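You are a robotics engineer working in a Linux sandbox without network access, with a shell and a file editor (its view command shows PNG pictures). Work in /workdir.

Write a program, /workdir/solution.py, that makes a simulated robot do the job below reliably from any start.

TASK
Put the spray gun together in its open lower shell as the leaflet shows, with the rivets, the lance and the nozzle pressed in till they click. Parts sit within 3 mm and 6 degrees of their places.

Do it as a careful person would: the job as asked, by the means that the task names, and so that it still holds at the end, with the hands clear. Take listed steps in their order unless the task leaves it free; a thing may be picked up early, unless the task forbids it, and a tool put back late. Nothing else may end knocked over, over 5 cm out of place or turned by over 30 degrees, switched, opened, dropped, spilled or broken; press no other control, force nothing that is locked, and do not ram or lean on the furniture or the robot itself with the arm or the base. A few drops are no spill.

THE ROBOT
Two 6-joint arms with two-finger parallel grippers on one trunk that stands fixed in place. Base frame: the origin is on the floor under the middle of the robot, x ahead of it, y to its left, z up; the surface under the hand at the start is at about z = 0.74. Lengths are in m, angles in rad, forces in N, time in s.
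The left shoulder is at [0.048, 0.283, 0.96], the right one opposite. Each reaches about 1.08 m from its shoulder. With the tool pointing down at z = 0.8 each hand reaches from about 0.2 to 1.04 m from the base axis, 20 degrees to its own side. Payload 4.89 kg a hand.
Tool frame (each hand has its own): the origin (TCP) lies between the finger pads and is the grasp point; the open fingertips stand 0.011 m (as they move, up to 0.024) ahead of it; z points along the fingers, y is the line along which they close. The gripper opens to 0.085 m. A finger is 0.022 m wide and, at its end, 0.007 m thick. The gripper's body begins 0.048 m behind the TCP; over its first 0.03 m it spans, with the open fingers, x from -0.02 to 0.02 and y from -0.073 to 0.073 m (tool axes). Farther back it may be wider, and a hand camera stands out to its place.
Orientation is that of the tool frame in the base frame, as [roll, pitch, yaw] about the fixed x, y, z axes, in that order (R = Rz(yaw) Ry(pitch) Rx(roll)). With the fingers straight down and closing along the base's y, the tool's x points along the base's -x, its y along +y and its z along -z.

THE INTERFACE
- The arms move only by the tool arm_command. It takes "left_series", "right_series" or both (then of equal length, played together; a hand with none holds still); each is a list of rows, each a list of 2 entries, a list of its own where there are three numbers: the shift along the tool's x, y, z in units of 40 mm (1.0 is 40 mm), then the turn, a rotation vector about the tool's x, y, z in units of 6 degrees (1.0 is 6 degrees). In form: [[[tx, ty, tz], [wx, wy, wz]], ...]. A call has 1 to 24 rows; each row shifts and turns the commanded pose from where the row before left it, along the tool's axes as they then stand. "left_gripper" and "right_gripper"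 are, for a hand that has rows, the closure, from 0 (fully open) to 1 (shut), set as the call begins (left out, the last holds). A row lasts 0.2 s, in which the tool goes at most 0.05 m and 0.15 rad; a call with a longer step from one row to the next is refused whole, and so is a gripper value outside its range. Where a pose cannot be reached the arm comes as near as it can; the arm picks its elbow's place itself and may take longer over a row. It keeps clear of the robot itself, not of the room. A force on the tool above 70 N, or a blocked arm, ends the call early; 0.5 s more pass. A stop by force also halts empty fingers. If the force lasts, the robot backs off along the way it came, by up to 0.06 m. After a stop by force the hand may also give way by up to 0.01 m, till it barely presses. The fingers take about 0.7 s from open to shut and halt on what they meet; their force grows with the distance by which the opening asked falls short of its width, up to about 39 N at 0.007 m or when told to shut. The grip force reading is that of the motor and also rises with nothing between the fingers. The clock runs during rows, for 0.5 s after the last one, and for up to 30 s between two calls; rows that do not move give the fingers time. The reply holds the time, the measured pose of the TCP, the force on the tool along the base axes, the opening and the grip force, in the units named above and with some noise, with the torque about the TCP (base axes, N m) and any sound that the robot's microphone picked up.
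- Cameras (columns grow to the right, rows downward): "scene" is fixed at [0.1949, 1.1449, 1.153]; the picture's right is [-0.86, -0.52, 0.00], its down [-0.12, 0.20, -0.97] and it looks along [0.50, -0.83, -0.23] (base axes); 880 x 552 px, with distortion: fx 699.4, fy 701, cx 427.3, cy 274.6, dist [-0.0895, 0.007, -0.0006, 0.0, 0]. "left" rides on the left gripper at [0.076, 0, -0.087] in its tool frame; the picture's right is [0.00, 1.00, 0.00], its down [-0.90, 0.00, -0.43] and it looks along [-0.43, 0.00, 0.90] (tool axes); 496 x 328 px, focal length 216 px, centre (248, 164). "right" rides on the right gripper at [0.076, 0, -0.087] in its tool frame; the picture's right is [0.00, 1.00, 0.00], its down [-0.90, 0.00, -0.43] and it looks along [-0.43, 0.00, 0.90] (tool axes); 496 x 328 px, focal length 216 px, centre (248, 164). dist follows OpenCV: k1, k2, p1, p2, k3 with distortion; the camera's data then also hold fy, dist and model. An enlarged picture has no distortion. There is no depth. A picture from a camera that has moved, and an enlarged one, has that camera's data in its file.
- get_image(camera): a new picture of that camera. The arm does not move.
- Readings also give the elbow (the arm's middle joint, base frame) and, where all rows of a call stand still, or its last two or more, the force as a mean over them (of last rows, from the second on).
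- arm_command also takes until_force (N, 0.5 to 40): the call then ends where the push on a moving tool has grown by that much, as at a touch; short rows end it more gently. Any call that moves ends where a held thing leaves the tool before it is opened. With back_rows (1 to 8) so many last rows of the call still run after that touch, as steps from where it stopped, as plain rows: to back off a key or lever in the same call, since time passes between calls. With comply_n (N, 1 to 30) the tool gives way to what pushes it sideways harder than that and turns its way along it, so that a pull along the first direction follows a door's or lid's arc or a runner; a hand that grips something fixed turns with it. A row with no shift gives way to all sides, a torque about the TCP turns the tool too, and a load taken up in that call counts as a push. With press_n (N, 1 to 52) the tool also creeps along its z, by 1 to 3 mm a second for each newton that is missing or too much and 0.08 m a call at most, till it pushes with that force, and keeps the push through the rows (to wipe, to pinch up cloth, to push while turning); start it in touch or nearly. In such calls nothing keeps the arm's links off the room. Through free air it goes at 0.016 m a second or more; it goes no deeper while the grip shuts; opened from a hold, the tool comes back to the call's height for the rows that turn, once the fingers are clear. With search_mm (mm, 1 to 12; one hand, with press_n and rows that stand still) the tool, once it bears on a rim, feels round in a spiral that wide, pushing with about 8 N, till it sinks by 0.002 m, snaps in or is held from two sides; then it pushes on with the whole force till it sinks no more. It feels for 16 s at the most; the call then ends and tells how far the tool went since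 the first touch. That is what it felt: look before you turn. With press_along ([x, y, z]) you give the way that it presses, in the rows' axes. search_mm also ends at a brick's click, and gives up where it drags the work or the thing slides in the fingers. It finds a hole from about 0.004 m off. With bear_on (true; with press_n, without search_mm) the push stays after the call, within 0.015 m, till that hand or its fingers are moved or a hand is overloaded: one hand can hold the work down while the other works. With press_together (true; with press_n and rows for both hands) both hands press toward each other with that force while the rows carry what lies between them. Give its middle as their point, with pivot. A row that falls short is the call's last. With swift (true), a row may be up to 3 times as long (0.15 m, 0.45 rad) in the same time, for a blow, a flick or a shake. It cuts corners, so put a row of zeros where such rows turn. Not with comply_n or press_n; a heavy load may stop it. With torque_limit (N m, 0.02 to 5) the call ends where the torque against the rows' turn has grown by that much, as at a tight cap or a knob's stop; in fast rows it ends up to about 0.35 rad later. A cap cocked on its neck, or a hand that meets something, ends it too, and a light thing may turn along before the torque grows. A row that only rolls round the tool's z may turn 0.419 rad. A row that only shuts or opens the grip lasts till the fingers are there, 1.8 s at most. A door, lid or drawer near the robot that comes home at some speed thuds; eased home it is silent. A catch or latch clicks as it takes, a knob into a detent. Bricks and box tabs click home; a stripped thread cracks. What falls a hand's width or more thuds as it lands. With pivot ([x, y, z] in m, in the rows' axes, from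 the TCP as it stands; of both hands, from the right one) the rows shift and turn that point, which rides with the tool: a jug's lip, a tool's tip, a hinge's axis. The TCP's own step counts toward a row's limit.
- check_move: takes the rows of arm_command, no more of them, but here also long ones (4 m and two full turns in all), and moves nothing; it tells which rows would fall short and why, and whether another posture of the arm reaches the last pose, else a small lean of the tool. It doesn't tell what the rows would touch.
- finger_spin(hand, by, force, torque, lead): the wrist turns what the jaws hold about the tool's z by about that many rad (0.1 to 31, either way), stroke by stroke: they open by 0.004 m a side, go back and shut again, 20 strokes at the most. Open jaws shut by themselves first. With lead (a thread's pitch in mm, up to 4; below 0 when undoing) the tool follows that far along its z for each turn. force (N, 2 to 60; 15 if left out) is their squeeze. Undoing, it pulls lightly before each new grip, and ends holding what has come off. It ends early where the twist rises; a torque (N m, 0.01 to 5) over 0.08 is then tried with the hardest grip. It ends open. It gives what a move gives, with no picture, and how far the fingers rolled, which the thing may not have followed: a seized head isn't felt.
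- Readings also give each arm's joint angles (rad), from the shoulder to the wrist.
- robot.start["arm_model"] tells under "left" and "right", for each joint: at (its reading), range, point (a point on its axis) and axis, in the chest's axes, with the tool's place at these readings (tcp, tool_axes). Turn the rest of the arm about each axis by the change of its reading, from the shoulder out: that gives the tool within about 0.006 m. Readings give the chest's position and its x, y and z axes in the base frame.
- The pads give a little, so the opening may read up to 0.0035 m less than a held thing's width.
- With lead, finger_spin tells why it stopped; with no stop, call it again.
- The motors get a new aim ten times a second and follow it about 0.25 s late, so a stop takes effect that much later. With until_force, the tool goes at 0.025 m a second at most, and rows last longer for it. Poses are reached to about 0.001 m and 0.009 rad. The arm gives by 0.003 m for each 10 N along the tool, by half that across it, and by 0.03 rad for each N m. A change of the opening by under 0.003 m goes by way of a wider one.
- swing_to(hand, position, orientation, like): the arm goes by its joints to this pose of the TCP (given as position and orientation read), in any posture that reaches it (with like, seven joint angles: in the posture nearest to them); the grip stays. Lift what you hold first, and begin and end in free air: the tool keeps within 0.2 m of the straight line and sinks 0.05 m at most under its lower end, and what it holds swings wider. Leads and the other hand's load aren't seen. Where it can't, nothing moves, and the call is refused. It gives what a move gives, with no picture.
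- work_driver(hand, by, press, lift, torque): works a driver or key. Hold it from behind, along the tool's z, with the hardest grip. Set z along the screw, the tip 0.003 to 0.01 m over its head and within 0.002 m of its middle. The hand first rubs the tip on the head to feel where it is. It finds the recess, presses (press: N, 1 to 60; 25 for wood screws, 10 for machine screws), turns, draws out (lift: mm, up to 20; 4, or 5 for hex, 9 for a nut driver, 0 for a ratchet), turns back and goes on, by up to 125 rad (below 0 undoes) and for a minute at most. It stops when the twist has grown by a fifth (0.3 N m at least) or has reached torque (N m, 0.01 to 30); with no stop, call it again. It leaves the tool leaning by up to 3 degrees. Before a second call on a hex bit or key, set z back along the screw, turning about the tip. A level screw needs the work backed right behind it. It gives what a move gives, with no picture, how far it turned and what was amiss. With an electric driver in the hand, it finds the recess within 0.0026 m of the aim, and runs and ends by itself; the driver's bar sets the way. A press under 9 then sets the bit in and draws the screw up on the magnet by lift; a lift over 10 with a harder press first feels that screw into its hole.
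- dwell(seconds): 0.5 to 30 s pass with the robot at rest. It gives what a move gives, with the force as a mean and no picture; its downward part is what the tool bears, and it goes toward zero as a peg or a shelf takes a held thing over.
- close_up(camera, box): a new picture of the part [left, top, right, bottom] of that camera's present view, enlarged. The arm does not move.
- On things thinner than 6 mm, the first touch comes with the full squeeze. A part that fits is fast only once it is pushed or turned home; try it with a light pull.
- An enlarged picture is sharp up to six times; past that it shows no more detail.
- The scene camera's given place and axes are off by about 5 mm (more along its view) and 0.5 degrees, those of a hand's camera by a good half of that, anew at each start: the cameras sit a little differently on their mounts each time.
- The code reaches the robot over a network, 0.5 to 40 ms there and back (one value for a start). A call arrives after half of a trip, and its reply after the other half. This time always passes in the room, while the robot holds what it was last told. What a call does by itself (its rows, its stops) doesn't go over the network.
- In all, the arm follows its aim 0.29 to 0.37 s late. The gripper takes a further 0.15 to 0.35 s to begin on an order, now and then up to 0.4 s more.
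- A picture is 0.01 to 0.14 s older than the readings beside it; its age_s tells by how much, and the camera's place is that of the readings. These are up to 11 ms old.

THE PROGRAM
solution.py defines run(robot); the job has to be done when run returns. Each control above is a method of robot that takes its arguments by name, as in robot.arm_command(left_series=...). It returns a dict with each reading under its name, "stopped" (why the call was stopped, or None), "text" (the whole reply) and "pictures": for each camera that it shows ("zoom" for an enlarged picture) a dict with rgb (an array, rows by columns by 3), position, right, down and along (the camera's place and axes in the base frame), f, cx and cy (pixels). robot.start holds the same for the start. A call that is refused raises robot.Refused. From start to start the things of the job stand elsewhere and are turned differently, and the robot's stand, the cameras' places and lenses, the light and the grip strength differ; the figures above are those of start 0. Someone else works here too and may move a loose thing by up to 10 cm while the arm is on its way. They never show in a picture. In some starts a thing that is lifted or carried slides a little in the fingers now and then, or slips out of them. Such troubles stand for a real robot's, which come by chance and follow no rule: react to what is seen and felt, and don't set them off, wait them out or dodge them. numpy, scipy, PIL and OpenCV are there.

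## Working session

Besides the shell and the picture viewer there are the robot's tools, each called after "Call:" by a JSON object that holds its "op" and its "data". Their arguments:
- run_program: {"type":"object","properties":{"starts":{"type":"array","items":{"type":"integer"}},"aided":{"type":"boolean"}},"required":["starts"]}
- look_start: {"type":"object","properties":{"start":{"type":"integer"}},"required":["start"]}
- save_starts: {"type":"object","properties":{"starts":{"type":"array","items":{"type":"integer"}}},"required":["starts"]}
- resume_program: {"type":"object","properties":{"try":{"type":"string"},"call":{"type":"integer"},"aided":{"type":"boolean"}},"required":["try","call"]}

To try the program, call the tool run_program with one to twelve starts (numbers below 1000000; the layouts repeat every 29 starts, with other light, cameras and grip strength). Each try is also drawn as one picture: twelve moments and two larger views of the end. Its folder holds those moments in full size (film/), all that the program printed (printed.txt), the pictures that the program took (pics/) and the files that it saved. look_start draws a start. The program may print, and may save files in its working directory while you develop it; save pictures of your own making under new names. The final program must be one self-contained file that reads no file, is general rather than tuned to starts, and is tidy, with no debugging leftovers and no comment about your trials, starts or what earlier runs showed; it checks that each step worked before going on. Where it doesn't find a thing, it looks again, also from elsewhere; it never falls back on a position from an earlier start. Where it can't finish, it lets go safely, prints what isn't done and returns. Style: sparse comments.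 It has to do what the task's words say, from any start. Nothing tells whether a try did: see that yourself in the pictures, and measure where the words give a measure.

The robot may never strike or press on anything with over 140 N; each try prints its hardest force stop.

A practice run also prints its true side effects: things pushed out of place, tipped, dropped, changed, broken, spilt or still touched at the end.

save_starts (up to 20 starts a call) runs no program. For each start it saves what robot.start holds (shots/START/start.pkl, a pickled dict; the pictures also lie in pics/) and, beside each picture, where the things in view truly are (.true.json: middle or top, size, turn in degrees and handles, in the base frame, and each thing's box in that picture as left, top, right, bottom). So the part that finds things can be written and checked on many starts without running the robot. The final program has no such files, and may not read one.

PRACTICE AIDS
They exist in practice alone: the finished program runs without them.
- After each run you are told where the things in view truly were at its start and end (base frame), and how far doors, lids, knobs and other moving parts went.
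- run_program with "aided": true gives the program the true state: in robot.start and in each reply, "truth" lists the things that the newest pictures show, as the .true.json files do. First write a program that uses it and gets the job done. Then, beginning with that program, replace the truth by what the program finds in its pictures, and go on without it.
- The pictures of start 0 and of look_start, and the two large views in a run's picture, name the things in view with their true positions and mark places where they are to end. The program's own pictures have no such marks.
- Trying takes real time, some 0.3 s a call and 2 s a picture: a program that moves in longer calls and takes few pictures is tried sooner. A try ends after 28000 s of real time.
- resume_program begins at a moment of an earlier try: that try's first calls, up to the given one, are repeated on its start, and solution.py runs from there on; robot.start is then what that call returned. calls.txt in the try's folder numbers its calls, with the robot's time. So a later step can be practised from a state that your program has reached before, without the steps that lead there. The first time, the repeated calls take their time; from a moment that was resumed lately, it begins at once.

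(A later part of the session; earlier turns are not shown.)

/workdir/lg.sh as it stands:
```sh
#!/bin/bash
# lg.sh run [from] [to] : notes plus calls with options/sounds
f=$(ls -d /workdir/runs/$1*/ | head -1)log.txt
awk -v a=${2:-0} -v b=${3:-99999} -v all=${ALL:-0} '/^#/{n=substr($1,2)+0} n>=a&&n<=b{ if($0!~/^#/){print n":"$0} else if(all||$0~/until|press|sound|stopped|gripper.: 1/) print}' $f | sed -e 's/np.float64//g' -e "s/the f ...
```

```bash
cd /workdir && cat dev/p6_job.py dev/x_dev.py dev/e9.py dev/lib.py dev/tools.py
```

```text
# ---------------------------------------------------------------- the job

def spread(x, y, z, roll, pitch, yaw):
    return np.maximum([x * MM, y * MM, z * MM, roll * DEG, pitch * DEG, yaw * DEG], 1e-5)


ON_TABLE = spread(10, 10, 0, 0, 0, 10)
NUDGED = spread(2, 2, 0, 0, 0, 1)
LOOSE = spread(3, 3, 3, 4, 4, 6)
IN_HAND = spread(1.5, 0.3, 1.5, 0.5, 3, 0.5)
WIDE = (10, 5, 2.5, 1.2, 0.7)
EASE = 0.4
PARKED = {'left': shift(0.56, 0.36, 0.98) @ DOWN, 'right': shift(0.58, -0.36, 0.98) @ DOWN}
LOOKOUTS = {'left': [(0.76, 0.05), (0.74, 0.27), (0.66, 0.14), (0.8, 0.2), (0.7, 0.42)],
            'right': [(0.77, -0.2), (0.74, -0.04), (0.66, -0.15), (0.8, -0.3)]}


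class Part(Body):
    """rest: the height of its origin when it lies on the table; spots: what to enlarge (mm, its own frame)."""

    def __init__(self, name, shape, rest, width, spots=None, sure=0.5):
        super().__init__(shape, None)
        self.name, self.rest, self.width, self.sure = name, rest * MM, width * MM, sure
        self.spots = [shape.corners] if spots is None else [ball(*spot) for spot in spots]
        self.seat = None


def ball(x, y, z, radius):
    return (np.array([x, y, z]) + radius * np.r_[np.eye(3), -np.eye(3)]) * MM


def hold(point, yaw, tip, width, pitch=0, roll=0):
    """A tool pose in a part's frame (mm, degrees), with the fingertips this far beyond the point."""
    return at_mm(*point) @ rz(yaw * DEG) @ ry(-pitch * DEG) @ rx(roll * DEG) @ DOWN @ shift(z=tip * MM - finger_reach(width * MM))


def above(T, height):
    return shift(z=height) @ T


def viewpoint(arm, point, distance, yaw, lean=0):
    """A tool pose, leaning no more than it must, that has the point in the clear part of the picture."""
    for extra in range(0, 45, 5):
        T = rz(yaw * DEG) @ ry(-(lean + extra) * DEG) @ DOWN
        T[:3, 3] = point - apply(T @ arm.lens.mount, distance * unit((0, -0.3, 1)))
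        if arm.kinematics.ease(T) > EASE:
            break
    return T


def finger_room(tool, opening, bodies):
    """How near the fingers come to these bodies."""
    p = apply(inv(tool), np.concatenate([apply(body.T, body.shape.dots) for body in bodies]))
    outside = np.c_[abs(p[:, 0]) - 0.011, abs(abs(p[:, 1]) - opening / 2 - 0.005) - 0.005, p[:, 2] - finger_reach(opening)]
    return norm(np.maximum(outside, 0), axis=1).min()


class Cell:
    def __init__(self, robot):
        self.robot, self.latest = robot, robot.start
        self.left, self.right = Arm(self, 'left'), Arm(self, 'right')
        self.table = 0.74
        shell_spots = [(-55, 60, 16, 55), (45, 55, 16, 50), (75, -45, 16, 50), (-20, -50, 16, 45)]
        self.gun = Part('lower shell', lower_shell(), 0, 45.5, shell_spots)
        self.top = Part('top shell', top_shell(), 0, 45.5, shell_spots)
        self.pipe = Part('valve pipe', pipe(), 11, 10, [(10, -5, 0, 30), (-155, 0, 0, 28), (56, -164, 0, 28)], 0.35)
        self.lock = Part('trigger lock', lock(), 0, 8.9)
        self.trigger = Part('trigger', trigger(), 0, 10.4, [(2, -20, 12, 30), (8, -80, 12, 30)])
        self.lance = Part('lance', lance(), 11.5, 26.4, [(-62, 0, 0, 36), (62, 0, 0, 36)], 0.4)
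        self.nozzle = Part('nozzle', nozzle(), 11, 21.9, sure=0.4)
        self.rivets = [Part(f'rivet {i + 1}', rivet(), 6, 12.6, sure=0.4) for i in range(5)]
        self.rack = Part('rivet rack', rack(), 0, 0, [(-70, 0, 20, 60), (70, 0, 20, 60)], 0.4)
        self.parts = [self.gun, self.top, self.pipe, self.lock, self.trigger, self.lance, self.nozzle, self.rack, *self.rivets]

    # -------- seeing

    def others(self, *but):
        for part in self.parts:
            if part.seat is not None:
                part.T = self.gun.T @ part.seat
        return [part for part in self.parts if part.T is not None and part not in but]

    def close_ups(self, arm, part, spots=None):
        """Enlarged pictures of those of the part's spots that the camera can see."""
        views = []
        for spot in part.spots if spots is None else spots:
            points = apply(part.T, spot)
            seen = apply(inv(arm.tool @ arm.lens.mount), points)
            if ((abs(seen[:, :2]) * FOCAL < seen[:, 2:] * [WIDTH / 2, HEIGHT / 2]).all(1)).any():
                views.append(arm.picture(points))
        return views

    def measure(self, arm, part, freedom=ON_TABLE, reach=(5, 2.5, 1.2, 0.7)):
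        """Refits the part from where the arm stands; keeps the old pose if it isn't seen near there."""
        old = part.T
        score, = fit(self.close_ups(arm, part), [(part, freedom)], self.others(part), reach)
        note('measure', part.name, round(score, 2), fmt(part.T), tw(inv(old) @ part.T))
        if score < part.sure:
            part.T = old
        return score >= part.sure

    def spot(self, arm, part, others):
        """Looks for the part in the whole picture, and tries the likeliest places in close-ups."""
        height, old = self.table + part.rest, part.T
        best, views, viewed = (0, None), [], None
        for likeness, T in sightings(arm.picture(), part.shape, height, others):
            if likeness < 0.3 or (best[0] > part.sure and norm(apply(T, part.shape.middle) - viewed) > 0.02):
                break
            part.T = T
            if viewed is None or norm(apply(T, part.shape.middle) - viewed) > 0.02 or len(part.spots) > 2:
                viewed = apply(T, part.shape.middle)
                views = [arm.picture(apply(T, part.shape.corners * 1.1 - 0.1 * part.shape.middle))]
            score, = fit(views, [(part, ON_TABLE)], others, WIDE)
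            note('spot', part.name, round(likeness, 2), round(score, 2), fmt(part.T))
            best = max(best, (score, part.T), key=lambda entry: entry[0])
        part.T = best[1] if best[0] > part.sure else old
        return best[0] > part.sure

    def find(self, arm, part, here=True):
        """Finds a part that lies on the table, from here or else from one lookout after another."""
        if here and self.spot(arm, part, self.others(part)):
            return
        places = LOOKOUTS[arm.name]
        if part.T is not None:
            places = sorted(places, key=lambda place: norm(place - part.T[:2, 3]))
        for others in (self.others(part), []):
            for x, y in places:
                arm.travel(shift(x, y, self.table + 0.32) @ DOWN, opening=0.085)
                if self.spot(arm, part, others):
                    return
        raise Trouble(f'the {part.name} was not found')

    def calibrate(self, arm, shell, stations):
        """Finds how the camera sits on the hand from several views of a shell."""
        for _ in range(3):
            groups = []
            for yaw, lean in stations:
                arm.travel(viewpoint(arm, apply(shell.T, shell.shape.middle), 0.26, yaw, lean))
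                groups.append([arm.picture(apply(shell.T, ball(0, y, 16, 0) + np.r_[np.diag([115, 50, 0]), -np.diag([115, 50, 0])] * MM))
                               for y in (45, -45)])
            views, others = sum(groups, []), self.others(shell)
            fit(views, [(shell, spread(10, 10, 3 if arm is self.right else 0.2, 0, 0, 5))], others, WIDE + (0.6,), [arm.lens])
            scores = [fit(group, [(shell, spread(0, 0, 0, 0, 0, 0))], others, (0.7,))[0] for group in groups]
            note('calibrate', arm.name, np.round(scores, 2), fmt(shell.T), tw(inv(CAMERA) @ arm.lens.mount))
            if min(scores) > 0.55:
                return
            arm.lens.mount = CAMERA.copy()
            self.find(arm, shell, here=False)
        raise Trouble(f'the {arm.name} camera could not be calibrated')

    def survey(self):
        left, right = self.left, self.right
        left.travel(PARKED['left'])
        right.travel(shift(*LOOKOUTS['right'][0], 1.06) @ DOWN)
        balance(right.picture())
        self.find(right, self.top)
        self.find(right, self.rack)
        self.calibrate(right, self.top, [(70, 12), (15, 30), (-45, 15), (0, 0)])
        self.table = self.top.T[2, 3]
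        self.rack.T[2, 3] = self.table
        right.travel(PARKED['right'])
        left.travel(shift(*LOOKOUTS['left'][0], 1.06) @ DOWN)
        balance(left.picture())
        self.find(left, self.gun)
        self.find(left, self.lance)
        self.calibrate(left, self.gun, [(20, 15), (-30, 32), (-20, 0), (-85, 15)])
        self.gun.T[2, 3] = self.table
        left.travel(shift(*LOOKOUTS['left'][1], 1.06) @ DOWN)
        for part in (self.pipe, self.trigger, self.lock):
            self.find(left, part)

    # -------- taking and placing

    def choose(self, arm, part, holds, goal):
        """The first of the holds that has reach and finger room at both ends, or else the least bad."""
        others = self.others(part)

        def shortfall(grasp):
            poses = [part.T @ grasp, above(part.T @ grasp, 0.07), above(goal @ grasp, 0.04)]
            ease = min(arm.kinematics.ease(T) for T in poses)
            room = finger_room(poses[0], part.width + 0.01, others)
            return max(EASE - ease, 0) + 60 * max(0.003 - room, 0)

        costs = []
        for grasp in holds:
            costs.append(shortfall(grasp))
            if costs[-1] == 0:
                break
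        note('choose', part.name, len(costs), np.round(costs, 2))
        return holds[int(np.argmin(costs))]

    def take(self, arm, part, holds, goal, freedom=ON_TABLE, lift=0.045):
        """Grips the part and lifts it; returns its pose in the tool frame, or None."""
        part.seat = None
        grasp = self.choose(arm, part, holds, goal)
        arm.travel(part.T @ grasp @ shift(z=-0.085), opening=0.085)
        before = part.T
        if not self.measure(arm, part, freedom):
            self.find(arm, part, here=False)
            return None
        target = part.T @ grasp
        room = finger_room(target, part.width + 0.016, self.others(part))
        opening = part.width + (0.016 if room > 0.002 else 0.009)
        arm.move(target @ shift(z=-0.03), step=0.02, opening=opening, rest=3)
        arm.settle(target @ shift(z=-0.03), 1.2 * MM, tries=2)
        blocked = arm.move(target, step=0.005, until_force=5, rest=3)
        if blocked:
            note('blocked')
            arm.move(target @ shift(z=-0.06))
            return None
        arm.grip(0)
        if abs(arm.opening - part.width + 0.001) > 0.003:
            note('bad width')
            arm.grip(opening)
            arm.move(target @ shift(z=-0.06))
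            return None
        off = to_twist(inv(arm.tool) @ part.T @ grasp)
        note('off', tw(from_twist(off)))
        held = from_twist(off * [1, 0, 1, 0, 1, 0]) @ inv(grasp)
        arm.move(above(arm.tool, 0.006), step=0.003)
        arm.move(above(arm.tool, lift - 0.006), step=0.01)
        return held

    def sight(self, arm, part, held, spots, gun_spots, freedom=IN_HAND):
        """Measures the held part and the gun in the same pictures; returns the part's pose in the tool frame."""
        part.T, part.pivot = arm.tool @ held, inv(held)
        views = self.close_ups(arm, part, spots) + self.close_ups(arm, self.gun, gun_spots)
        tool, old = views[0].tool, self.gun.T
        part.T = tool @ held
        scores = fit(views, [(part, freedom), (self.gun, NUDGED)], self.others(part, self.gun), (4, 2, 1, 0.6, 0.6))
        part.pivot = np.eye(4)
        note('sight', part.name, np.round(scores, 2), 'in hand', tw(inv(tool) @ part.T @ inv(held)), 'gun', tw(inv(old) @ self.gun.T))
        if scores[1] < 0.35:
            self.gun.T = old
        return inv(arm.tool) @ part.T if scores[0] > 0.3 else None

    def lower_in(self, arm, part, held, seat, clear, spots, gun_spots, key=(0, 0, 0), force=5):
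        """Brings the held part over its seat and down into it; returns how far it stays above it."""
        over = shift(z=clear) @ seat
        arm.travel(self.gun.T @ over @ inv(held), step=0.02, height=0.012)
        for attempt in range(4):
            held = self.sight(arm, part, held, spots, gun_spots)
            if held is None:
                return None
            hover = self.gun.T @ over @ inv(held)
            if gap(arm.tool @ held, self.gun.T @ over)[0] > 3 * MM:
                arm.move(hover, step=0.005, rest=3)
                continue
            arm.settle(hover, 0.5 * MM, apply(held, key))
            arm.move(shift(z=-clear - 0.002) @ arm.tool, step=0.003, until_force=force, rest=2)
            rest = (arm.tool @ held)[2, 3] - (self.gun.T @ seat)[2, 3]
            note('down', part.name, round(rest * 1000, 1), tw(inv(self.gun.T @ seat) @ arm.tool @ held))
            if rest < 2.5 * MM:
                break
            arm.move(hover, step=0.005, rest=3)
        part.T = arm.tool @ held
        return rest

    def release(self, arm, part, extra=0.008, back=0.075):
        arm.grip(part.width + extra)
        arm.move(arm.tool @ shift(z=-0.025), step=0.008)
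        arm.move(arm.tool @ shift(z=0.025 - back), step=0.02, opening=0.085, rest=4)

    def seated(self, arm, part, seat):
        """Whether the part now lies in its seat in the gun."""
        part.T = self.gun.T @ seat
        views = self.close_ups(arm, part) + [arm.picture(apply(self.gun.T, self.gun.shape.corners))]
        scores = fit(views, [(part, LOOSE), (self.gun, NUDGED)], self.others(part, self.gun), (5, 2.5, 1.2, 0.7))
        miss = norm(apply(part.T, part.shape.middle) - apply(self.gun.T @ seat, part.shape.middle))
        angle = gap(self.gun.T @ seat, part.T)[1]
        note('seated', part.name, np.round(scores, 2), tw(inv(self.gun.T @ seat) @ part.T), round(miss * 1000, 1))
        if scores[0] > part.sure and miss < 2 * MM and angle < 4 * DEG:
            part.seat = inv(self.gun.T) @ part.T
        return part.seat is not None

    def install(self, arm, part, holds, seat, clear, spots, gun_spots, **options):
        for _ in range(5):
            held = self.take(arm, part, holds, self.gun.T @ seat)
            if held is None:
                continue
            self.lower_in(arm, part, held, seat, clear * MM, spots, gun_spots, **options)
            self.release(arm, part)
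            if self.seated(arm, part, seat):
                return
            break
        raise Trouble(f'the {part.name} is not in its place')

    def fit_pipe(self):
        holds = [hold((x, 0, 0), 0, 7, 10, roll=roll) for roll in (0, 8, 15, 22, 28) for x in (-58, -72, -86)]
        self.install(self.left, self.pipe, holds, at_mm(40.1, 61.5, 16), 22,
                     [ball(15, 0, 0, 25), ball(-150, 0, 0, 22), ball(56, -164, 0, 25)], [ball(-85, 40, 16, 45), ball(-40, -50, 16, 45)])

    def fit_lock(self):
        holds = [hold((x, 0, 11), 180, -11 * np.sin(pitch * DEG), 8.9, pitch=-pitch) for pitch in (0, 10, 20) for x in (-20,)]
        self.install(self.left, self.lock, holds, at_mm(*LOCK_PIN, 6), 27, None, [ball(75, -60, 16, 45)])

    def fit_trigger(self):
        holds = [hold((3.8, -42, 11), 90 + 10.9, -11 * np.sin(pitch * DEG), 10.4, pitch=pitch) for pitch in (0, 10, 18, 25)]
        self.install(self.left, self.trigger, holds, at_mm(*TRIGGER_PIN, 6), 27, None, [ball(0, 50, 16, 50), ball(10, -60, 16, 55)])

    def fit_top(self):
        self.left.travel(PARKED['left'])
        holds = [hold((63.6, 12, 3), 90 + 12.4, -11 * np.sin(pitch * DEG), 45.5, pitch=pitch) for pitch in (0, 10, 18, 25)]
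        self.install(self.right, self.top, holds, at_mm(0, 0, SHELL_HEIGHT), 17, None, [])


# ---- development only
import pickle, time


class Spy:
    def __init__(s, robot):
        s.r = robot; s.start = robot.start; s.Refused = robot.Refused; s.n = 0; s.truth = {}
    def __getattr__(s, k):
        f = getattr(s.r, k)
        def g(**kw):
            r = f(**kw); s.n += 1
            for t in r.get('truth') or []:
                s.truth.setdefault(t['name'], []).append(t)
            if k not in ('get_image', 'close_up'):
                h = 'left' if ('left_series' in kw or kw.get('hand') == 'left') else 'right'
                opts = {a: (round(b, 2) if isinstance(b, float) else b) for a, b in kw.items() if not a.endswith('series') and a != 'press_along'}
                extra = {a: b for a, b in r.items() if not a.startswith(('left', 'right', 'chest', 'truth', 'pictures', 'text', 't')) and b}
                if h + '_position' in r:
                    LOG.append('#%d t%.1f %s n%d %s p%s F%s M%s w%.1f g%.0f %s' % (s.n, r['t'], h[0], len(kw.get(h + '_series', [])), opts, np.round(np.array(r[h + '_position']) * 1000, 1).tolist(), r[h + '_ft_force'], r[h + '_moment'], r[h + '_grip_width'] * 1000, r[h + '_gripper_force'], extra or ''))
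                TEXTS.append((s.n, r.get('text')))
            return r
        return g


LOG, TEXTS, VIEWS = [], [], []
_picture = Arm.picture


def spy_picture(self, points=None):
    v = _picture(self, points)
    VIEWS.append(dict(n=self.cell.robot.n, hand=self.name, rgb=v.rgb, f=v.f, cx=v.centre[0] + .5, cy=v.centre[1] + .5, tool=v.tool, opening=v.opening, mount=self.lens.mount.copy(), gains=self.lens.gains.copy()))
    v.n = self.cell.robot.n
    return v


Arm.picture = spy_picture


def fmt(T):
    return '[%.2f %.2f %.2f yaw %.2f tilt %.2f %.2f]' % (*(T[:3, 3] * 1000), heading(T) / DEG, *(T[2, :2] / DEG))


def tw(T):
    return np.round(to_twist(T) * np.repeat([1000, 1 / DEG], 3), 2).tolist()


def note(*a):
    LOG.append('   ' + ' '.join(str(x) for x in a))


def dump(**more):
    open('log.txt', 'w').write('\n'.join(LOG) + '\n')
    pickle.dump(dict(views=VIEWS, texts=TEXTS, **more), open('views.pkl', 'wb'))


STATES = {}


def checkpoint(c, name):
    st = dict(table=c.table, lens={a.name: (a.lens.mount, a.lens.gains) for a in (c.left, c.right)},
              parts={p.name: (p.T, p.seat) for p in c.parts}, n=c.robot.n, name=name)
    STATES[name] = pickle.loads(pickle.dumps(st))
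    note('CHECKPOINT', name, c.robot.n)


def restore(c, st):
    c.table = st['table']; c.robot.n = st['n']
    for a in (c.left, c.right):
        a.lens.mount, a.lens.gains = st['lens'][a.name]
    for p in c.parts:
        if p.name in st['parts']:
            p.T, p.seat = st['parts'][p.name]

def run(robot):
    c = Cell(Spy(robot))
    try:
        for step in (c.survey, c.fit_pipe, c.fit_lock, c.fit_trigger, c.fit_top):
            step()
            checkpoint(c, step.__name__)
    except Trouble as e:
        print('trouble', e)
    finally:
        dump(states=STATES)
import sys, pickle
sys.path.insert(0,'/workdir/dev')
import tools as tl
for f in ('p0_head','p1_shape','p2_parts','p3_fit','p4_find'):
    exec(compile(open(f'/workdir/dev/{f}.py').read(), f, 'exec'))
def views6(d,names,lenses):
    out=[]
    for n in names:
        p=d[n]; out.append(View(p, tl.camT(p)@inv(CAMERA), 0.085, lenses[p['hand']])); out[-1].name=n
    return out
def lenses0():
    L={h:Lens() for h in ('left','right')}
    for h in L: L[h].mount=CAMERA@tl.M0[h]
    return L
def overlay(view,bodies,k=2,others=(),g=0.7,reach=1.0,spacing=5,fingers=True):
    im=cv2.resize(tl.gam(view.rgb,g),None,fx=k,fy=k,interpolation=cv2.INTER_CUBIC)
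    sc=Scenery(view,list(bodies)+list(others)+([Body(finger_shape(view.opening),np.eye(4),view.lens)] if fingers else []))
    for b in bodies:
        m=Matches(view,b,sc,reach*MM,spacing)
        if not m.count: continue
        px=view.pixels(apply(b.seen_from(view),m.points)); e=m.errors()[0]
        for p,t,ee,tr in zip(px,m.target,e,m.trust):
            ok=abs(ee)<0.2*MM+0.7*m.pixel and tr>0.2
            cv2.circle(im,tuple(np.int32(((p+.5)*k-.5)*16)),18,(0,255,0) if ok else (255,0,255),-1,cv2.LINE_AA,4)
    return im
FLAT=np.array([20*MM,20*MM,1e-5,1e-5,1e-5,0.3])
FREE=np.array([20*MM]*3+[0.3]*3)
def fmt(T):
    return '%8.2f %8.2f %8.2f  yaw %7.2f tilt %.2f %.2f'%(*(T[:3,3]*1000),heading(T)/DEG,*(T[2,:2]/DEG))
def loadrun(run,mounts=True):
    import glob
    d=pickle.load(open(glob.glob(f'/workdir/runs/{run}*/views.pkl')[0],'rb')); L={h:Lens() for h in('left','right')}; V={}
    for p in d['views']:
        if mounts: L[p['hand']].mount=p['mount']; L[p['hand']].gains=p['gains']
        v=View(p,p['tool'],p['opening'],L[p['hand']]); v.n=p['n']; v.hand=p['hand']; V[p['n']]=v
    return V,L,d
def tw(T): return np.round(to_twist(T)*np.repeat([1000,1/DEG],3),2).tolist()
LEVEL=np.array([20*MM,20*MM,3*MM,0.001,0.001,0.3])
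import json,glob
def truth(s):
    out={}
    for f in sorted(glob.glob(f'/workdir/shots/{s}/pics/*.true.json')):
        d=json.load(open(f))
        for t in (d if isinstance(d,list) else d.get('things',d)):
            if t['name']=='push rivet': out.setdefault('rivets',set()).add(tuple(t['centre']))
            else: out[t['name']]=t
    return out
PIPE_OFF=inv(shift(.789,.301,.751)@rz(130*DEG))@shift(.8886,.2882,.751)@rz(-64.93*DEG)
def poses(t):
    P=lambda n,z:shift(*t[n]['centre'][:2],z)@rz(t[n]['yaw']*DEG)
    o={}
    for k,n,z,off in (('lower','lower gun shell',.74,np.eye(4)),('top','top gun shell',.74,np.eye(4)),('pipe','gun valve pipe',.751,PIPE_OFF),('trigger','gun trigger',.74,at_mm(-4.8,49.2)),('lock','trigger lock',.74,at_mm(15.3,0)),('lance','short lance',.7515,rz(-105.7*DEG))):
        if n in t: o[k]=P(n,z)@off
    return o
import pickle, numpy as np, cv2
def load(run): return pickle.load(open(f'/workdir/runs/{run}/saved.pkl','rb'))
def gam(im,g=0.6): return (255*(im/255.)**g).astype(np.uint8)
def sheet(ims,cols,out,g=1.0,k=1,labels=None):
    ims=[gam(i,g) for i in ims]
    if k!=1: ims=[cv2.resize(i,None,fx=k,fy=k,interpolation=cv2.INTER_CUBIC if k>1 else cv2.INTER_AREA) for i in ims]
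    h=max(i.shape[0] for i in ims); w=max(i.shape[1] for i in ims)
    rows=(len(ims)+cols-1)//cols
    S=np.zeros((rows*h,cols*w,3),np.uint8)
    for n,i in enumerate(ims):
        i=np.ascontiguousarray(i)
        if labels: cv2.putText(i,str(labels[n]),(4,14),0,0.5,(255,0,255),1)
        S[n//cols*h:n//cols*h+i.shape[0],n%cols*w:n%cols*w+i.shape[1]]=i
    cv2.imwrite('/workdir/pics/'+out,S[:,:,::-1])
def stitch(d,name,k=3.6):
    W=cv2.resize(d[name]['rgb'],None,fx=k,fy=k,interpolation=cv2.INTER_CUBIC)
    bx=[]
    for n,p in d.items():
        if n.startswith(name+'_'):
            s=215.6*k/p['f']
            M=np.array([[s,0,248*k-s*p['cx']],[0,s,164*k-s*p['cy']]])
            cv2.warpAffine(p['rgb'],M,W.shape[1::-1],W,borderMode=cv2.BORDER_TRANSPARENT)
            bx+= [M@[0,0,1],M@[496,328,1]]
    bx=np.array(bx).astype(int); a=np.maximum(bx.min(0),0); b=bx.max(0)
    return W[a[1]:b[1],a[0]:b[0]]
from scipy.spatial.transform import Rotation as Rot
def T4(p=(0,0,0),R=None):
    T=np.eye(4); T[:3,3]=p
    if R is not None: T[:3,:3]=R
    return T
def planar(x,y,z,yaw): return T4((x,y,z),Rot.from_euler('z',yaw,degrees=True).as_matrix())
def camT(p):
    C=np.array([p['right'],p['down'],p['along']]).T
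    u,_,v=np.linalg.svd(C)
    return T4(p['position'],u@v)
def ortho(pics,T,z,xr,yr,k,mount=np.eye(4)):
    xs=np.arange(xr[0],xr[1],1/k)+0.5/k; ys=np.arange(yr[1],yr[0],-1/k)-0.5/k
    X,Y=np.meshgrid(xs,ys)
    P=np.stack([X/1000,Y/1000,0*X+z/1000,0*X+1],-1)
    out=np.zeros(X.shape+(3,),np.uint8)
    for p in pics:
        Q=P@(np.linalg.inv(camT(p)@mount)@T).T
        u=p['cx']+p['f']*Q[...,0]/Q[...,2]-.5; v=p['cy']+p['f']*Q[...,1]/Q[...,2]-.5
        im=cv2.remap(p['rgb'],u.astype(np.float32),v.astype(np.float32),cv2.INTER_CUBIC)
        m=(u>1)&(v>1)&(u<p['rgb'].shape[1]-2)&(v<p['rgb'].shape[0]-2)
        out[m]=im[m]
    return out
def grid(im,xr,yr,k,step=10):
    o=im.copy(); g=im.copy()
    for x in range(int(np.ceil(xr[0]/step))*step,int(xr[1]),step):
        u=int(round((x-xr[0])*k)); cv2.line(g,(u,0),(u,o.shape[0]),(0,255,255),1)
    for y in range(int(np.ceil(yr[0]/step))*step,int(yr[1]),step):
        v=int(round((yr[1]-y)*k)); cv2.line(g,(0,v),(o.shape[1],v),(0,255,255),1)
    o=cv2.addWeighted(o,.75,g,.25,0)
    for x in range(int(np.ceil(xr[0]/step))*step,int(xr[1]),step):
        cv2.putText(o,str(x),(int((x-xr[0])*k)-10,12),0,0.38,(200,0,200),1)
    for y in range(int(np.ceil(yr[0]/step))*step,int(yr[1]),step):
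        cv2.putText(o,str(y),(2,int((yr[1]-y)*k)+4),0,0.38,(200,0,200),1)
    return o
def group(d,n): return [d[n]]+[p for k,p in d.items() if k.startswith(n+'_')]
def ex(x): return T4(x[:3],Rot.from_rotvec(x[3:6]).as_matrix())
M0={'left':ex(np.r_[np.array([-0.946,-1.796,0.966])/1000,np.radians([-0.102,-0.166,0.135])]),'right':ex(np.r_[np.array([-0.161,0.831,3.34])/1000,np.radians([-0.102,-0.025,0.052])])}
BIAS={'left':np.array([0.45,0.6,-0.3])/1000,'right':np.array([-0.5,1.35,0.7])/1000}
def load6():
    d=load('006_start0')
    for k,p in d.items():
        p['hand']='right' if k.startswith(('top','strip','shellD')) else 'left'
        p['position']=p['position']-BIAS[p['hand']]
    return d
```

View /workdir/start0/pics/000_scene.png

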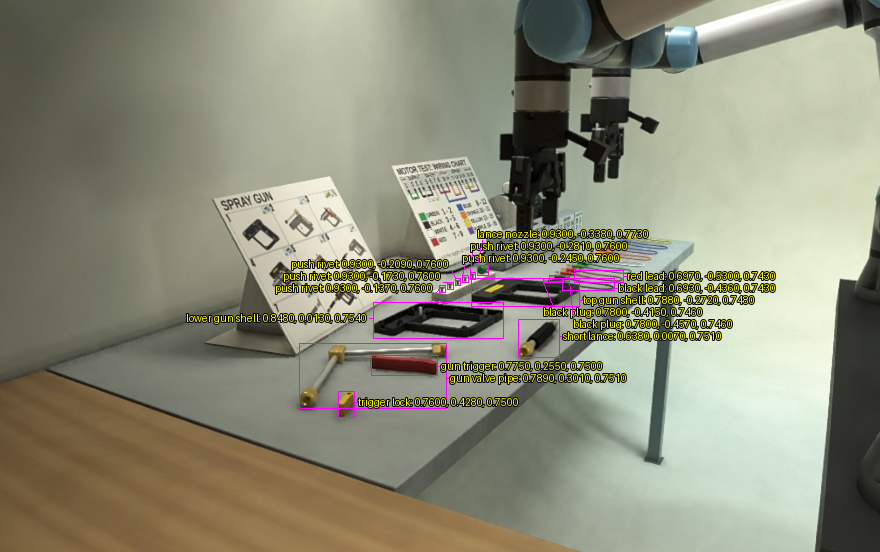

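```bash
cd /workdir && ls runs runs/012*/ pics | head -120 && ALL=1 ./lg.sh 012 45 150
```

```text
pics:
leaf.png
leaf_a.png
leaf_b.png
leaf_s.png
s1.png
s2.png
s3.png

runs:
002_start1
004_start1
005_start1
006_start0
007_start0
008_start0
009_start0
010_start0
011_start1
011_start10
011_start14
011_start16
011_start18
011_start2
011_start22
011_start23
011_start27
011_start3
011_start7
011_start9
012_start0

runs/012_start0/:
calls.txt
film
film.png
log.txt
pics
printed.txt
solution.py
views.pkl
#46 t47.6 l n13 {'left_gripper': 0.0} p[851.6, 333.3, 853.6] F[0.0, 0.7, 0.2] M[-0.02, -0.01, 0.05] w85.4 g0 
46:   measure valve pipe 0.8 [889.12 287.94 751.47 yaw -64.91 tilt -0.00 -0.00] [0.16, -0.56, 0.0, -0.0, 0.0, -0.05]
#50 t49.7 l n6 {'left_gripper': 0.7} p[857.8, 338.3, 797.1] F[0.0, 0.1, -0.1] M[0.0, 0.02, 0.03] w25.6 g0 
#51 t51.2 l n4 {} p[858.4, 337.3, 797.1] F[1.3, -0.1, 0.9] M[0.0, 0.01, -0.01] w25.6 g0 
#52 t53.7 l n9 {'until_force': 5} p[863.0, 339.1, 769.6] F[0.4, 0.3, 0.6] M[-0.02, 0.0, 0.0] w25.6 g0 
#53 t56.4 l n7 {'left_gripper': 1.0} p[863.0, 339.1, 769.5] F[-0.5, -0.7, 0.6] M[0.02, -0.05, 0.01] w9.6 g38 
53:   off [0.59, -0.58, 1.12, 0.34, 0.15, -0.25]
#54 t57.7 l n3 {} p[863.1, 339.2, 774.2] F[-0.2, -1.0, -3.4] M[0.11, -0.04, 0.0] w9.6 g38 
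#55 t59.1 l n4 {} p[862.6, 340.3, 813.8] F[0.7, 1.2, -2.4] M[0.15, -0.03, 0.04] w9.6 g39 
#56 t64.0 l n21 {} p[906.1, 29.0, 795.7] F[-0.6, 0.1, -3.0] M[0.11, -0.11, -0.04] w9.6 g39 
56:   sight valve pipe [0.66 0.75] in hand [-0.07, 0.05, 0.61, -0.04, 0.21, 0.08] gun [0.2, -0.0, 0.0, 0.0, 0.0, -0.02]
#62 t66.0 l n4 {} p[906.7, 30.0, 796.0] F[-0.2, 0.4, -2.4] M[0.08, -0.1, 0.0] w9.6 g39 
#63 t67.5 l n4 {} p[906.6, 30.8, 797.3] F[-0.2, 0.0, -1.8] M[0.11, -0.1, 0.0] w9.6 g38 
#64 t69.9 l n11 {'until_force': 5} p[907.1, 31.2, 780.5] F[0.1, -0.6, -2.4] M[0.05, -0.07, -0.07] w9.6 g39 {'stopped': "stopped in row 10 (left hand): the force on the tool changed by as much as was asked; the 
64:   down valve pipe 5.7 [-0.74, 0.33, 5.67, 0.27, -0.18, -0.29]
#65 t72.0 l n7 {} p[907.2, 30.7, 797.9] F[-0.5, -0.1, -2.1] M[0.09, -0.13, 0.0] w9.6 g39 
65:   sight valve pipe [0.67 0.68] in hand [0.42, 0.0, -0.07, -0.0, -1.36, 0.07] gun [0.09, -0.07, 0.0, -0.0, 0.0, -0.13]
#71 t74.0 l n4 {} p[906.4, 30.0, 796.9] F[-0.3, 0.2, -2.6] M[0.08, -0.12, 0.0] w9.6 g39 
#72 t75.5 l n4 {} p[906.6, 29.9, 797.0] F[0.1, 0.4, -2.9] M[0.11, -0.09, 0.01] w9.6 g39 
#73 t78.3 l n11 {'until_force': 5} p[906.3, 31.0, 774.2] F[0.8, -0.3, -1.4] M[0.17, -0.03, 0.02] w9.6 g39 
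73:   down valve pipe -0.8 [-1.27, 0.0, -0.78, -0.07, 0.03, 0.28]
#74 t80.8 l n7 {'left_gripper': 0.79} p[906.1, 30.8, 773.1] F[0.3, -0.3, -0.2] M[0.0, -0.03, 0.03] w18.4 g0 
#75 t82.3 l n4 {} p[904.1, 29.6, 796.7] F[0.7, 0.3, 0.0] M[-0.01, -0.06, -0.03] w18.4 g0 
#76 t84.4 l n7 {'left_gripper': 0.0} p[894.4, 28.2, 847.6] F[-0.1, -0.1, -0.8] M[-0.03, 0.05, -0.04] w84.8 g0 
76:   seated valve pipe [0.91 0.84] [-0.31, 0.58, -0.15, 0.45, 0.05, 0.2] 0.9
76:   CHECKPOINT fit_pipe 80
76:   choose trigger lock 1 [0]
#81 t87.8 l n24 {'left_gripper': 0.0} p[818.4, 247.9, 854.7] F[0.4, -0.2, -1.0] M[-0.03, -0.01, -0.01] w84.8 g0 
#82 t88.7 l n1 {'left_gripper': 0.0} p[818.4, 247.7, 854.5] F[0.3, -0.4, -0.3] M[0.02, 0.03, 0.02] w84.8 g0 
82:   measure trigger lock 0.95 [763.65 413.90 740.47 yaw -71.28 tilt -0.00 -0.00] [-0.49, -0.78, 0.0, -0.0, 0.0, -0.25]
#84 t90.3 l n16 {'left_gripper': 0.71} p[818.4, 247.7, 854.5] F[0.1, 0.2, 1.5] M[0.02, 0.02, -0.02] w24.3 g0 
#85 t91.2 l n24 {} p[817.9, 248.6, 853.2] F[0.3, -0.1, -0.7] M[0.01, 0.02, -0.01] w24.3 g0 
#86 t94.3 l n21 {} p[799.0, 243.6, 847.4] F[0.1, 0.5, 0.3] M[0.0, 0.01, 0.0] w24.3 g0 
#87 t95.2 l n24 {} p[798.5, 244.5, 846.9] F[0.8, -0.2, -0.1] M[0.04, 0.0, 0.04] w24.3 g0 
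#88 t96.1 l n20 {} p[796.5, 244.4, 846.7] F[-0.4, 0.1, 0.2] M[0.01, -0.03, 0.01] w24.3 g0 
#89 t97.0 l n24 {'until_force': 5} p[796.5, 244.0, 845.5] F[0.0, 0.3, -0.5] M[0.01, 0.03, -0.01] w24.3 g0 
#90 t97.8 l n24 {'until_force': 5} p[795.1, 244.5, 844.6] F[-0.2, 0.5, 0.0] M[-0.04, 0.0, 0.01] w24.3 g0 
#91 t98.9 l n6 {'until_force': 5} p[791.3, 242.9, 842.7] F[0.3, 0.3, 0.1] M[0.03, 0.02, 0.0] w24.3 g0 
#92 t101.4 l n7 {'left_gripper': 1.0} p[791.3, 242.9, 842.7] F[-0.2, 0.0, -0.1] M[0.03, -0.02, 0.01] w0.0 g28 
92:   bad width
#93 t104.1 l n7 {'left_gripper': 0.71} p[791.3, 242.9, 842.7] F[0.2, -0.2, 0.9] M[-0.03, 0.0, 0.02] w24.8 g0 
#94 t105.0 l n9 {} p[791.3, 242.9, 842.7] F[0.4, -0.6, 0.2] M[-0.05, 0.04, 0.01] w24.8 g0 
94:   choose trigger lock 1 [0]
#95 t106.7 l n14 {'left_gripper': 0.0} p[790.7, 243.5, 846.1] F[-0.1, -0.5, -0.6] M[-0.03, -0.02, 0.0] w84.9 g0 
95:   measure trigger lock 0.95 [763.84 413.79 740.47 yaw -71.14 tilt -0.00 -0.00] [0.17, 0.15, 0.0, -0.0, 0.0, 0.14]
#97 t108.3 l n16 {'left_gripper': 0.71} p[790.7, 243.5, 846.1] F[0.6, -0.1, 0.2] M[0.0, 0.01, -0.01] w25.0 g0 
#98 t109.2 l n24 {} p[790.7, 243.5, 846.1] F[0.5, 0.3, 0.2] M[0.01, -0.01, 0.02] w25.0 g0 
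#99 t110.1 l n20 {} p[789.2, 243.9, 844.9] F[0.6, 0.6, -0.5] M[-0.04, -0.01, -0.01] w25.0 g0 
#100 t111.0 l n24 {} p[789.0, 244.6, 845.0] F[1.0, 0.7, 0.2] M[-0.02, 0.03, 0.03] w25.0 g0 
#101 t111.9 l n20 {} p[787.4, 244.6, 844.1] F[-0.6, -0.2, -0.3] M[0.01, 0.02, 0.02] w25.0 g0 
#102 t112.7 l n24 {'until_force': 5} p[787.4, 244.6, 844.0] F[-0.7, -0.2, 0.3] M[-0.03, -0.04, 0.0] w25.0 g0 
#103 t113.6 l n24 {'until_force': 5} p[786.0, 244.9, 843.2] F[0.6, 0.2, 0.2] M[0.02, 0.01, -0.01] w25.0 g0 
#104 t114.7 l n6 {'until_force': 5} p[781.9, 243.8, 841.8] F[-0.4, 0.0, -0.1] M[-0.01, 0.0, 0.0] w25.0 g0 
#105 t117.2 l n7 {'left_gripper': 1.0} p[781.9, 243.8, 841.8] F[1.0, 0.3, -0.4] M[0.01, 0.0, 0.01] w0.0 g29 
105:   bad width
#106 t119.9 l n7 {'left_gripper': 0.71} p[781.9, 243.8, 841.8] F[0.3, -1.1, 0.3] M[-0.01, -0.02, 0.0] w25.0 g0 
#107 t120.8 l n9 {} p[781.9, 243.8, 841.9] F[0.3, 0.5, 0.3] M[-0.03, 0.01, -0.01] w25.0 g0 
107:   choose trigger lock 1 [0]
#108 t122.5 l n14 {'left_gripper': 0.0} p[781.8, 243.4, 845.1] F[-1.3, 0.1, -0.1] M[-0.01, 0.0, -0.01] w85.2 g0 
108:   measure trigger lock 0.94 [763.81 413.50 740.47 yaw -71.08 tilt -0.00 -0.00] [0.26, -0.13, -0.0, -0.0, 0.0, 0.05]
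#110 t124.1 l n16 {'left_gripper': 0.71} p[781.8, 243.3, 845.1] F[-0.3, -0.7, 0.8] M[-0.03, -0.02, -0.03] w24.9 g0 
#111 t125.0 l n24 {} p[781.4, 244.0, 845.0] F[-0.5, -1.1, -0.3] M[0.0, 0.01, 0.01] w24.9 g0 
#112 t125.9 l n19 {} p[779.8, 244.5, 844.1] F[-0.5, -0.5, 1.0] M[-0.01, 0.0, 0.02] w24.9 g0 
#113 t126.8 l n24 {} p[779.9, 244.5, 844.1] F[0.0, 0.0, 1.0] M[0.01, -0.01, -0.01] w24.9 g0 
#114 t127.9 l n19 {} p[776.7, 244.2, 843.5] F[-0.1, 0.7, 0.4] M[-0.01, 0.02, -0.01] w24.9 g0 
#115 t128.7 l n24 {'until_force': 5} p[776.2, 245.2, 842.7] F[-0.3, 0.2, -0.4] M[-0.01, 0.0, 0.02] w24.9 g0 
#116 t129.8 l n24 {'until_force': 5} p[774.2, 244.7, 841.7] F[0.3, 1.0, 0.4] M[0.02, -0.02, -0.01] w24.9 g0 
#117 t131.5 l n5 {'until_force': 5} p[770.2, 243.6, 839.8] F[0.6, 0.0, -0.2] M[0.01, 0.02, 0.01] w24.9 g0 
#118 t134.2 l n7 {'left_gripper': 1.0} p[770.3, 243.6, 839.8] F[0.1, 0.2, 0.5] M[-0.01, 0.02, 0.0] w0.1 g32 
118:   bad width
#119 t136.9 l n7 {'left_gripper': 0.71} p[770.3, 243.7, 839.8] F[0.4, -0.4, 0.7] M[-0.03, -0.02, 0.0] w24.8 g0 
#120 t137.8 l n9 {} p[770.2, 243.6, 839.8] F[0.1, -0.7, -0.1] M[0.0, -0.04, -0.04] w24.8 g0 
120:   choose trigger lock 1 [0]
#121 t138.8 l n14 {'left_gripper': 0.0} p[769.6, 244.6, 845.5] F[0.3, 0.3, 0.2] M[-0.02, 0.0, -0.01] w84.9 g0 
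121:   measure trigger lock 0.91 [763.84 413.61 740.47 yaw -71.14 tilt -0.00 -0.00] [-0.09, 0.07, 0.0, -0.0, 0.0, -0.05]
#123 t140.4 l n16 {'left_gripper': 0.71} p[769.6, 244.4, 845.6] F[0.1, -0.6, -0.5] M[0.0, 0.01, 0.0] w24.6 g0 
#124 t141.3 l n24 {} p[769.6, 244.4, 845.6] F[-0.1, 0.1, -0.1] M[0.0, -0.01, -0.01] w24.6 g0 
#125 t142.2 l n19 {} p[768.2, 244.8, 844.4] F[0.3, -0.2, 0.3] M[-0.01, 0.0, -0.04] w24.6 g0 
#126 t143.1 l n24 {} p[768.2, 244.8, 844.5] F[-0.4, -0.7, 0.6] M[0.02, 0.0, 0.0] w24.6 g0 
#127 t144.0 l n19 {} p[766.9, 245.2, 843.5] F[0.1, -0.2, 0.3] M[-0.04, 0.03, 0.01] w24.6 g0 
#128 t144.9 l n24 {'until_force': 5} p[766.9, 245.2, 843.4] F[-0.2, -0.1, -0.5] M[0.02, -0.02, 0.02] w24.6 g0 
#129 t145.8 l n24 {'until_force': 5} p[765.5, 245.5, 842.8] F[-1.0, 0.0, -0.2] M[0.0, 0.01, 0.01] w24.6 g0 
#130 t147.4 l n5 {'until_force': 5} p[761.5, 244.1, 841.4] F[-0.3, 0.9, 0.3] M[0.03, -0.02, 0.0] w24.6 g0 
#131 t150.1 l n7 {'left_gripper': 1.0} p[761.6, 244.1, 841.5] F[0.8, 0.4, -1.0] M[-0.01, -0.01, -0.01] w0.0 g31 
131:   bad width
#132 t152.8 l n7 {'left_gripper': 0.71} p[761.5, 244.1, 841.4] F[0.5, 0.1, 0.1] M[0.02, 0.04, -0.02] w24.8 g0 
#133 t153.7 l n9 {} p[761.5, 244.1, 841.5] F[0.4, -0.2, 0.5] M[0.01, 0.0, -0.02] w24.8 g0 
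133:   choose trigger lock 1 [0]
#134 t155.4 l n14 {'left_gripper': 0.0} p[761.7, 244.3, 845.1] F[-0.2, 0.1, -0.6] M[0.0, 0.0, 0.0] w85.3 g0 
134:   measure trigger lock 0.89 [763.99 413.39 740.47 yaw -71.13 tilt -0.00 -0.00] [0.26, 0.08, -0.0, -0.0, 0.0, 0.01]
#136 t157.0 l n16 {'left_gripper': 0.71} p[760.8, 244.7, 845.1] F[0.7, 0.2, -0.1] M[-0.02, 0.01, 0.01] w24.8 g0 
#137 t157.9 l n24 {} p[760.8, 244.7, 845.0] F[-0.4, 0.6, -0.1] M[0.03, -0.02, 0.0] w24.8 g0 
#138 t159.2 l n19 {} p[757.3, 244.9, 843.1] F[0.3, 0.0, -0.2] M[0.0, -0.02, 0.0] w24.8 g0 
#139 t160.1 l n24 {} p[757.3, 244.9, 843.2] F[0.8, -0.5, 0.2] M[0.01, 0.0, 0.04] w24.8 g0 
#140 t161.0 l n19 {} p[756.0, 245.0, 842.7] F[1.2, 0.4, 0.0] M[0.0, -0.01, 0.01] w24.8 g0 
#141 t161.9 l n24 {'until_force': 5} p[755.8, 245.0, 842.0] F[-0.6, -1.5, 0.1] M[0.03, 0.0, 0.01] w24.8 g0 
#142 t162.7 l n24 {'until_force': 5} p[755.5, 245.9, 842.1] F[-0.6, -0.7, 0.4] M[-0.01, -0.03, -0.01] w24.8 g0 
#143 t164.4 l n5 {'until_force': 5} p[751.3, 244.7, 840.4] F[0.3, 0.5, 0.4] M[-0.03, 0.01, 0.02] w24.8 g0 
#144 t166.9 l n7 {'left_gripper': 1.0} p[751.4, 244.6, 840.4] F[0.2, -0.5, -0.3] M[-0.01, 0.0, 0.03] w0.2 g31 
144:   bad width
#145 t169.6 l n7 {'left_gripper': 0.71} p[751.4, 244.6, 840.4] F[-0.2, 0.4, 0.4] M[0.01, 0.01, 0.0] w24.6 g0 
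#146 t170.5 l n9 {} p[751.4, 244.6, 840.4] F[0.3, 0.1, -0.1] M[0.01, -0.02, -0.01] w24.6 g0 
```

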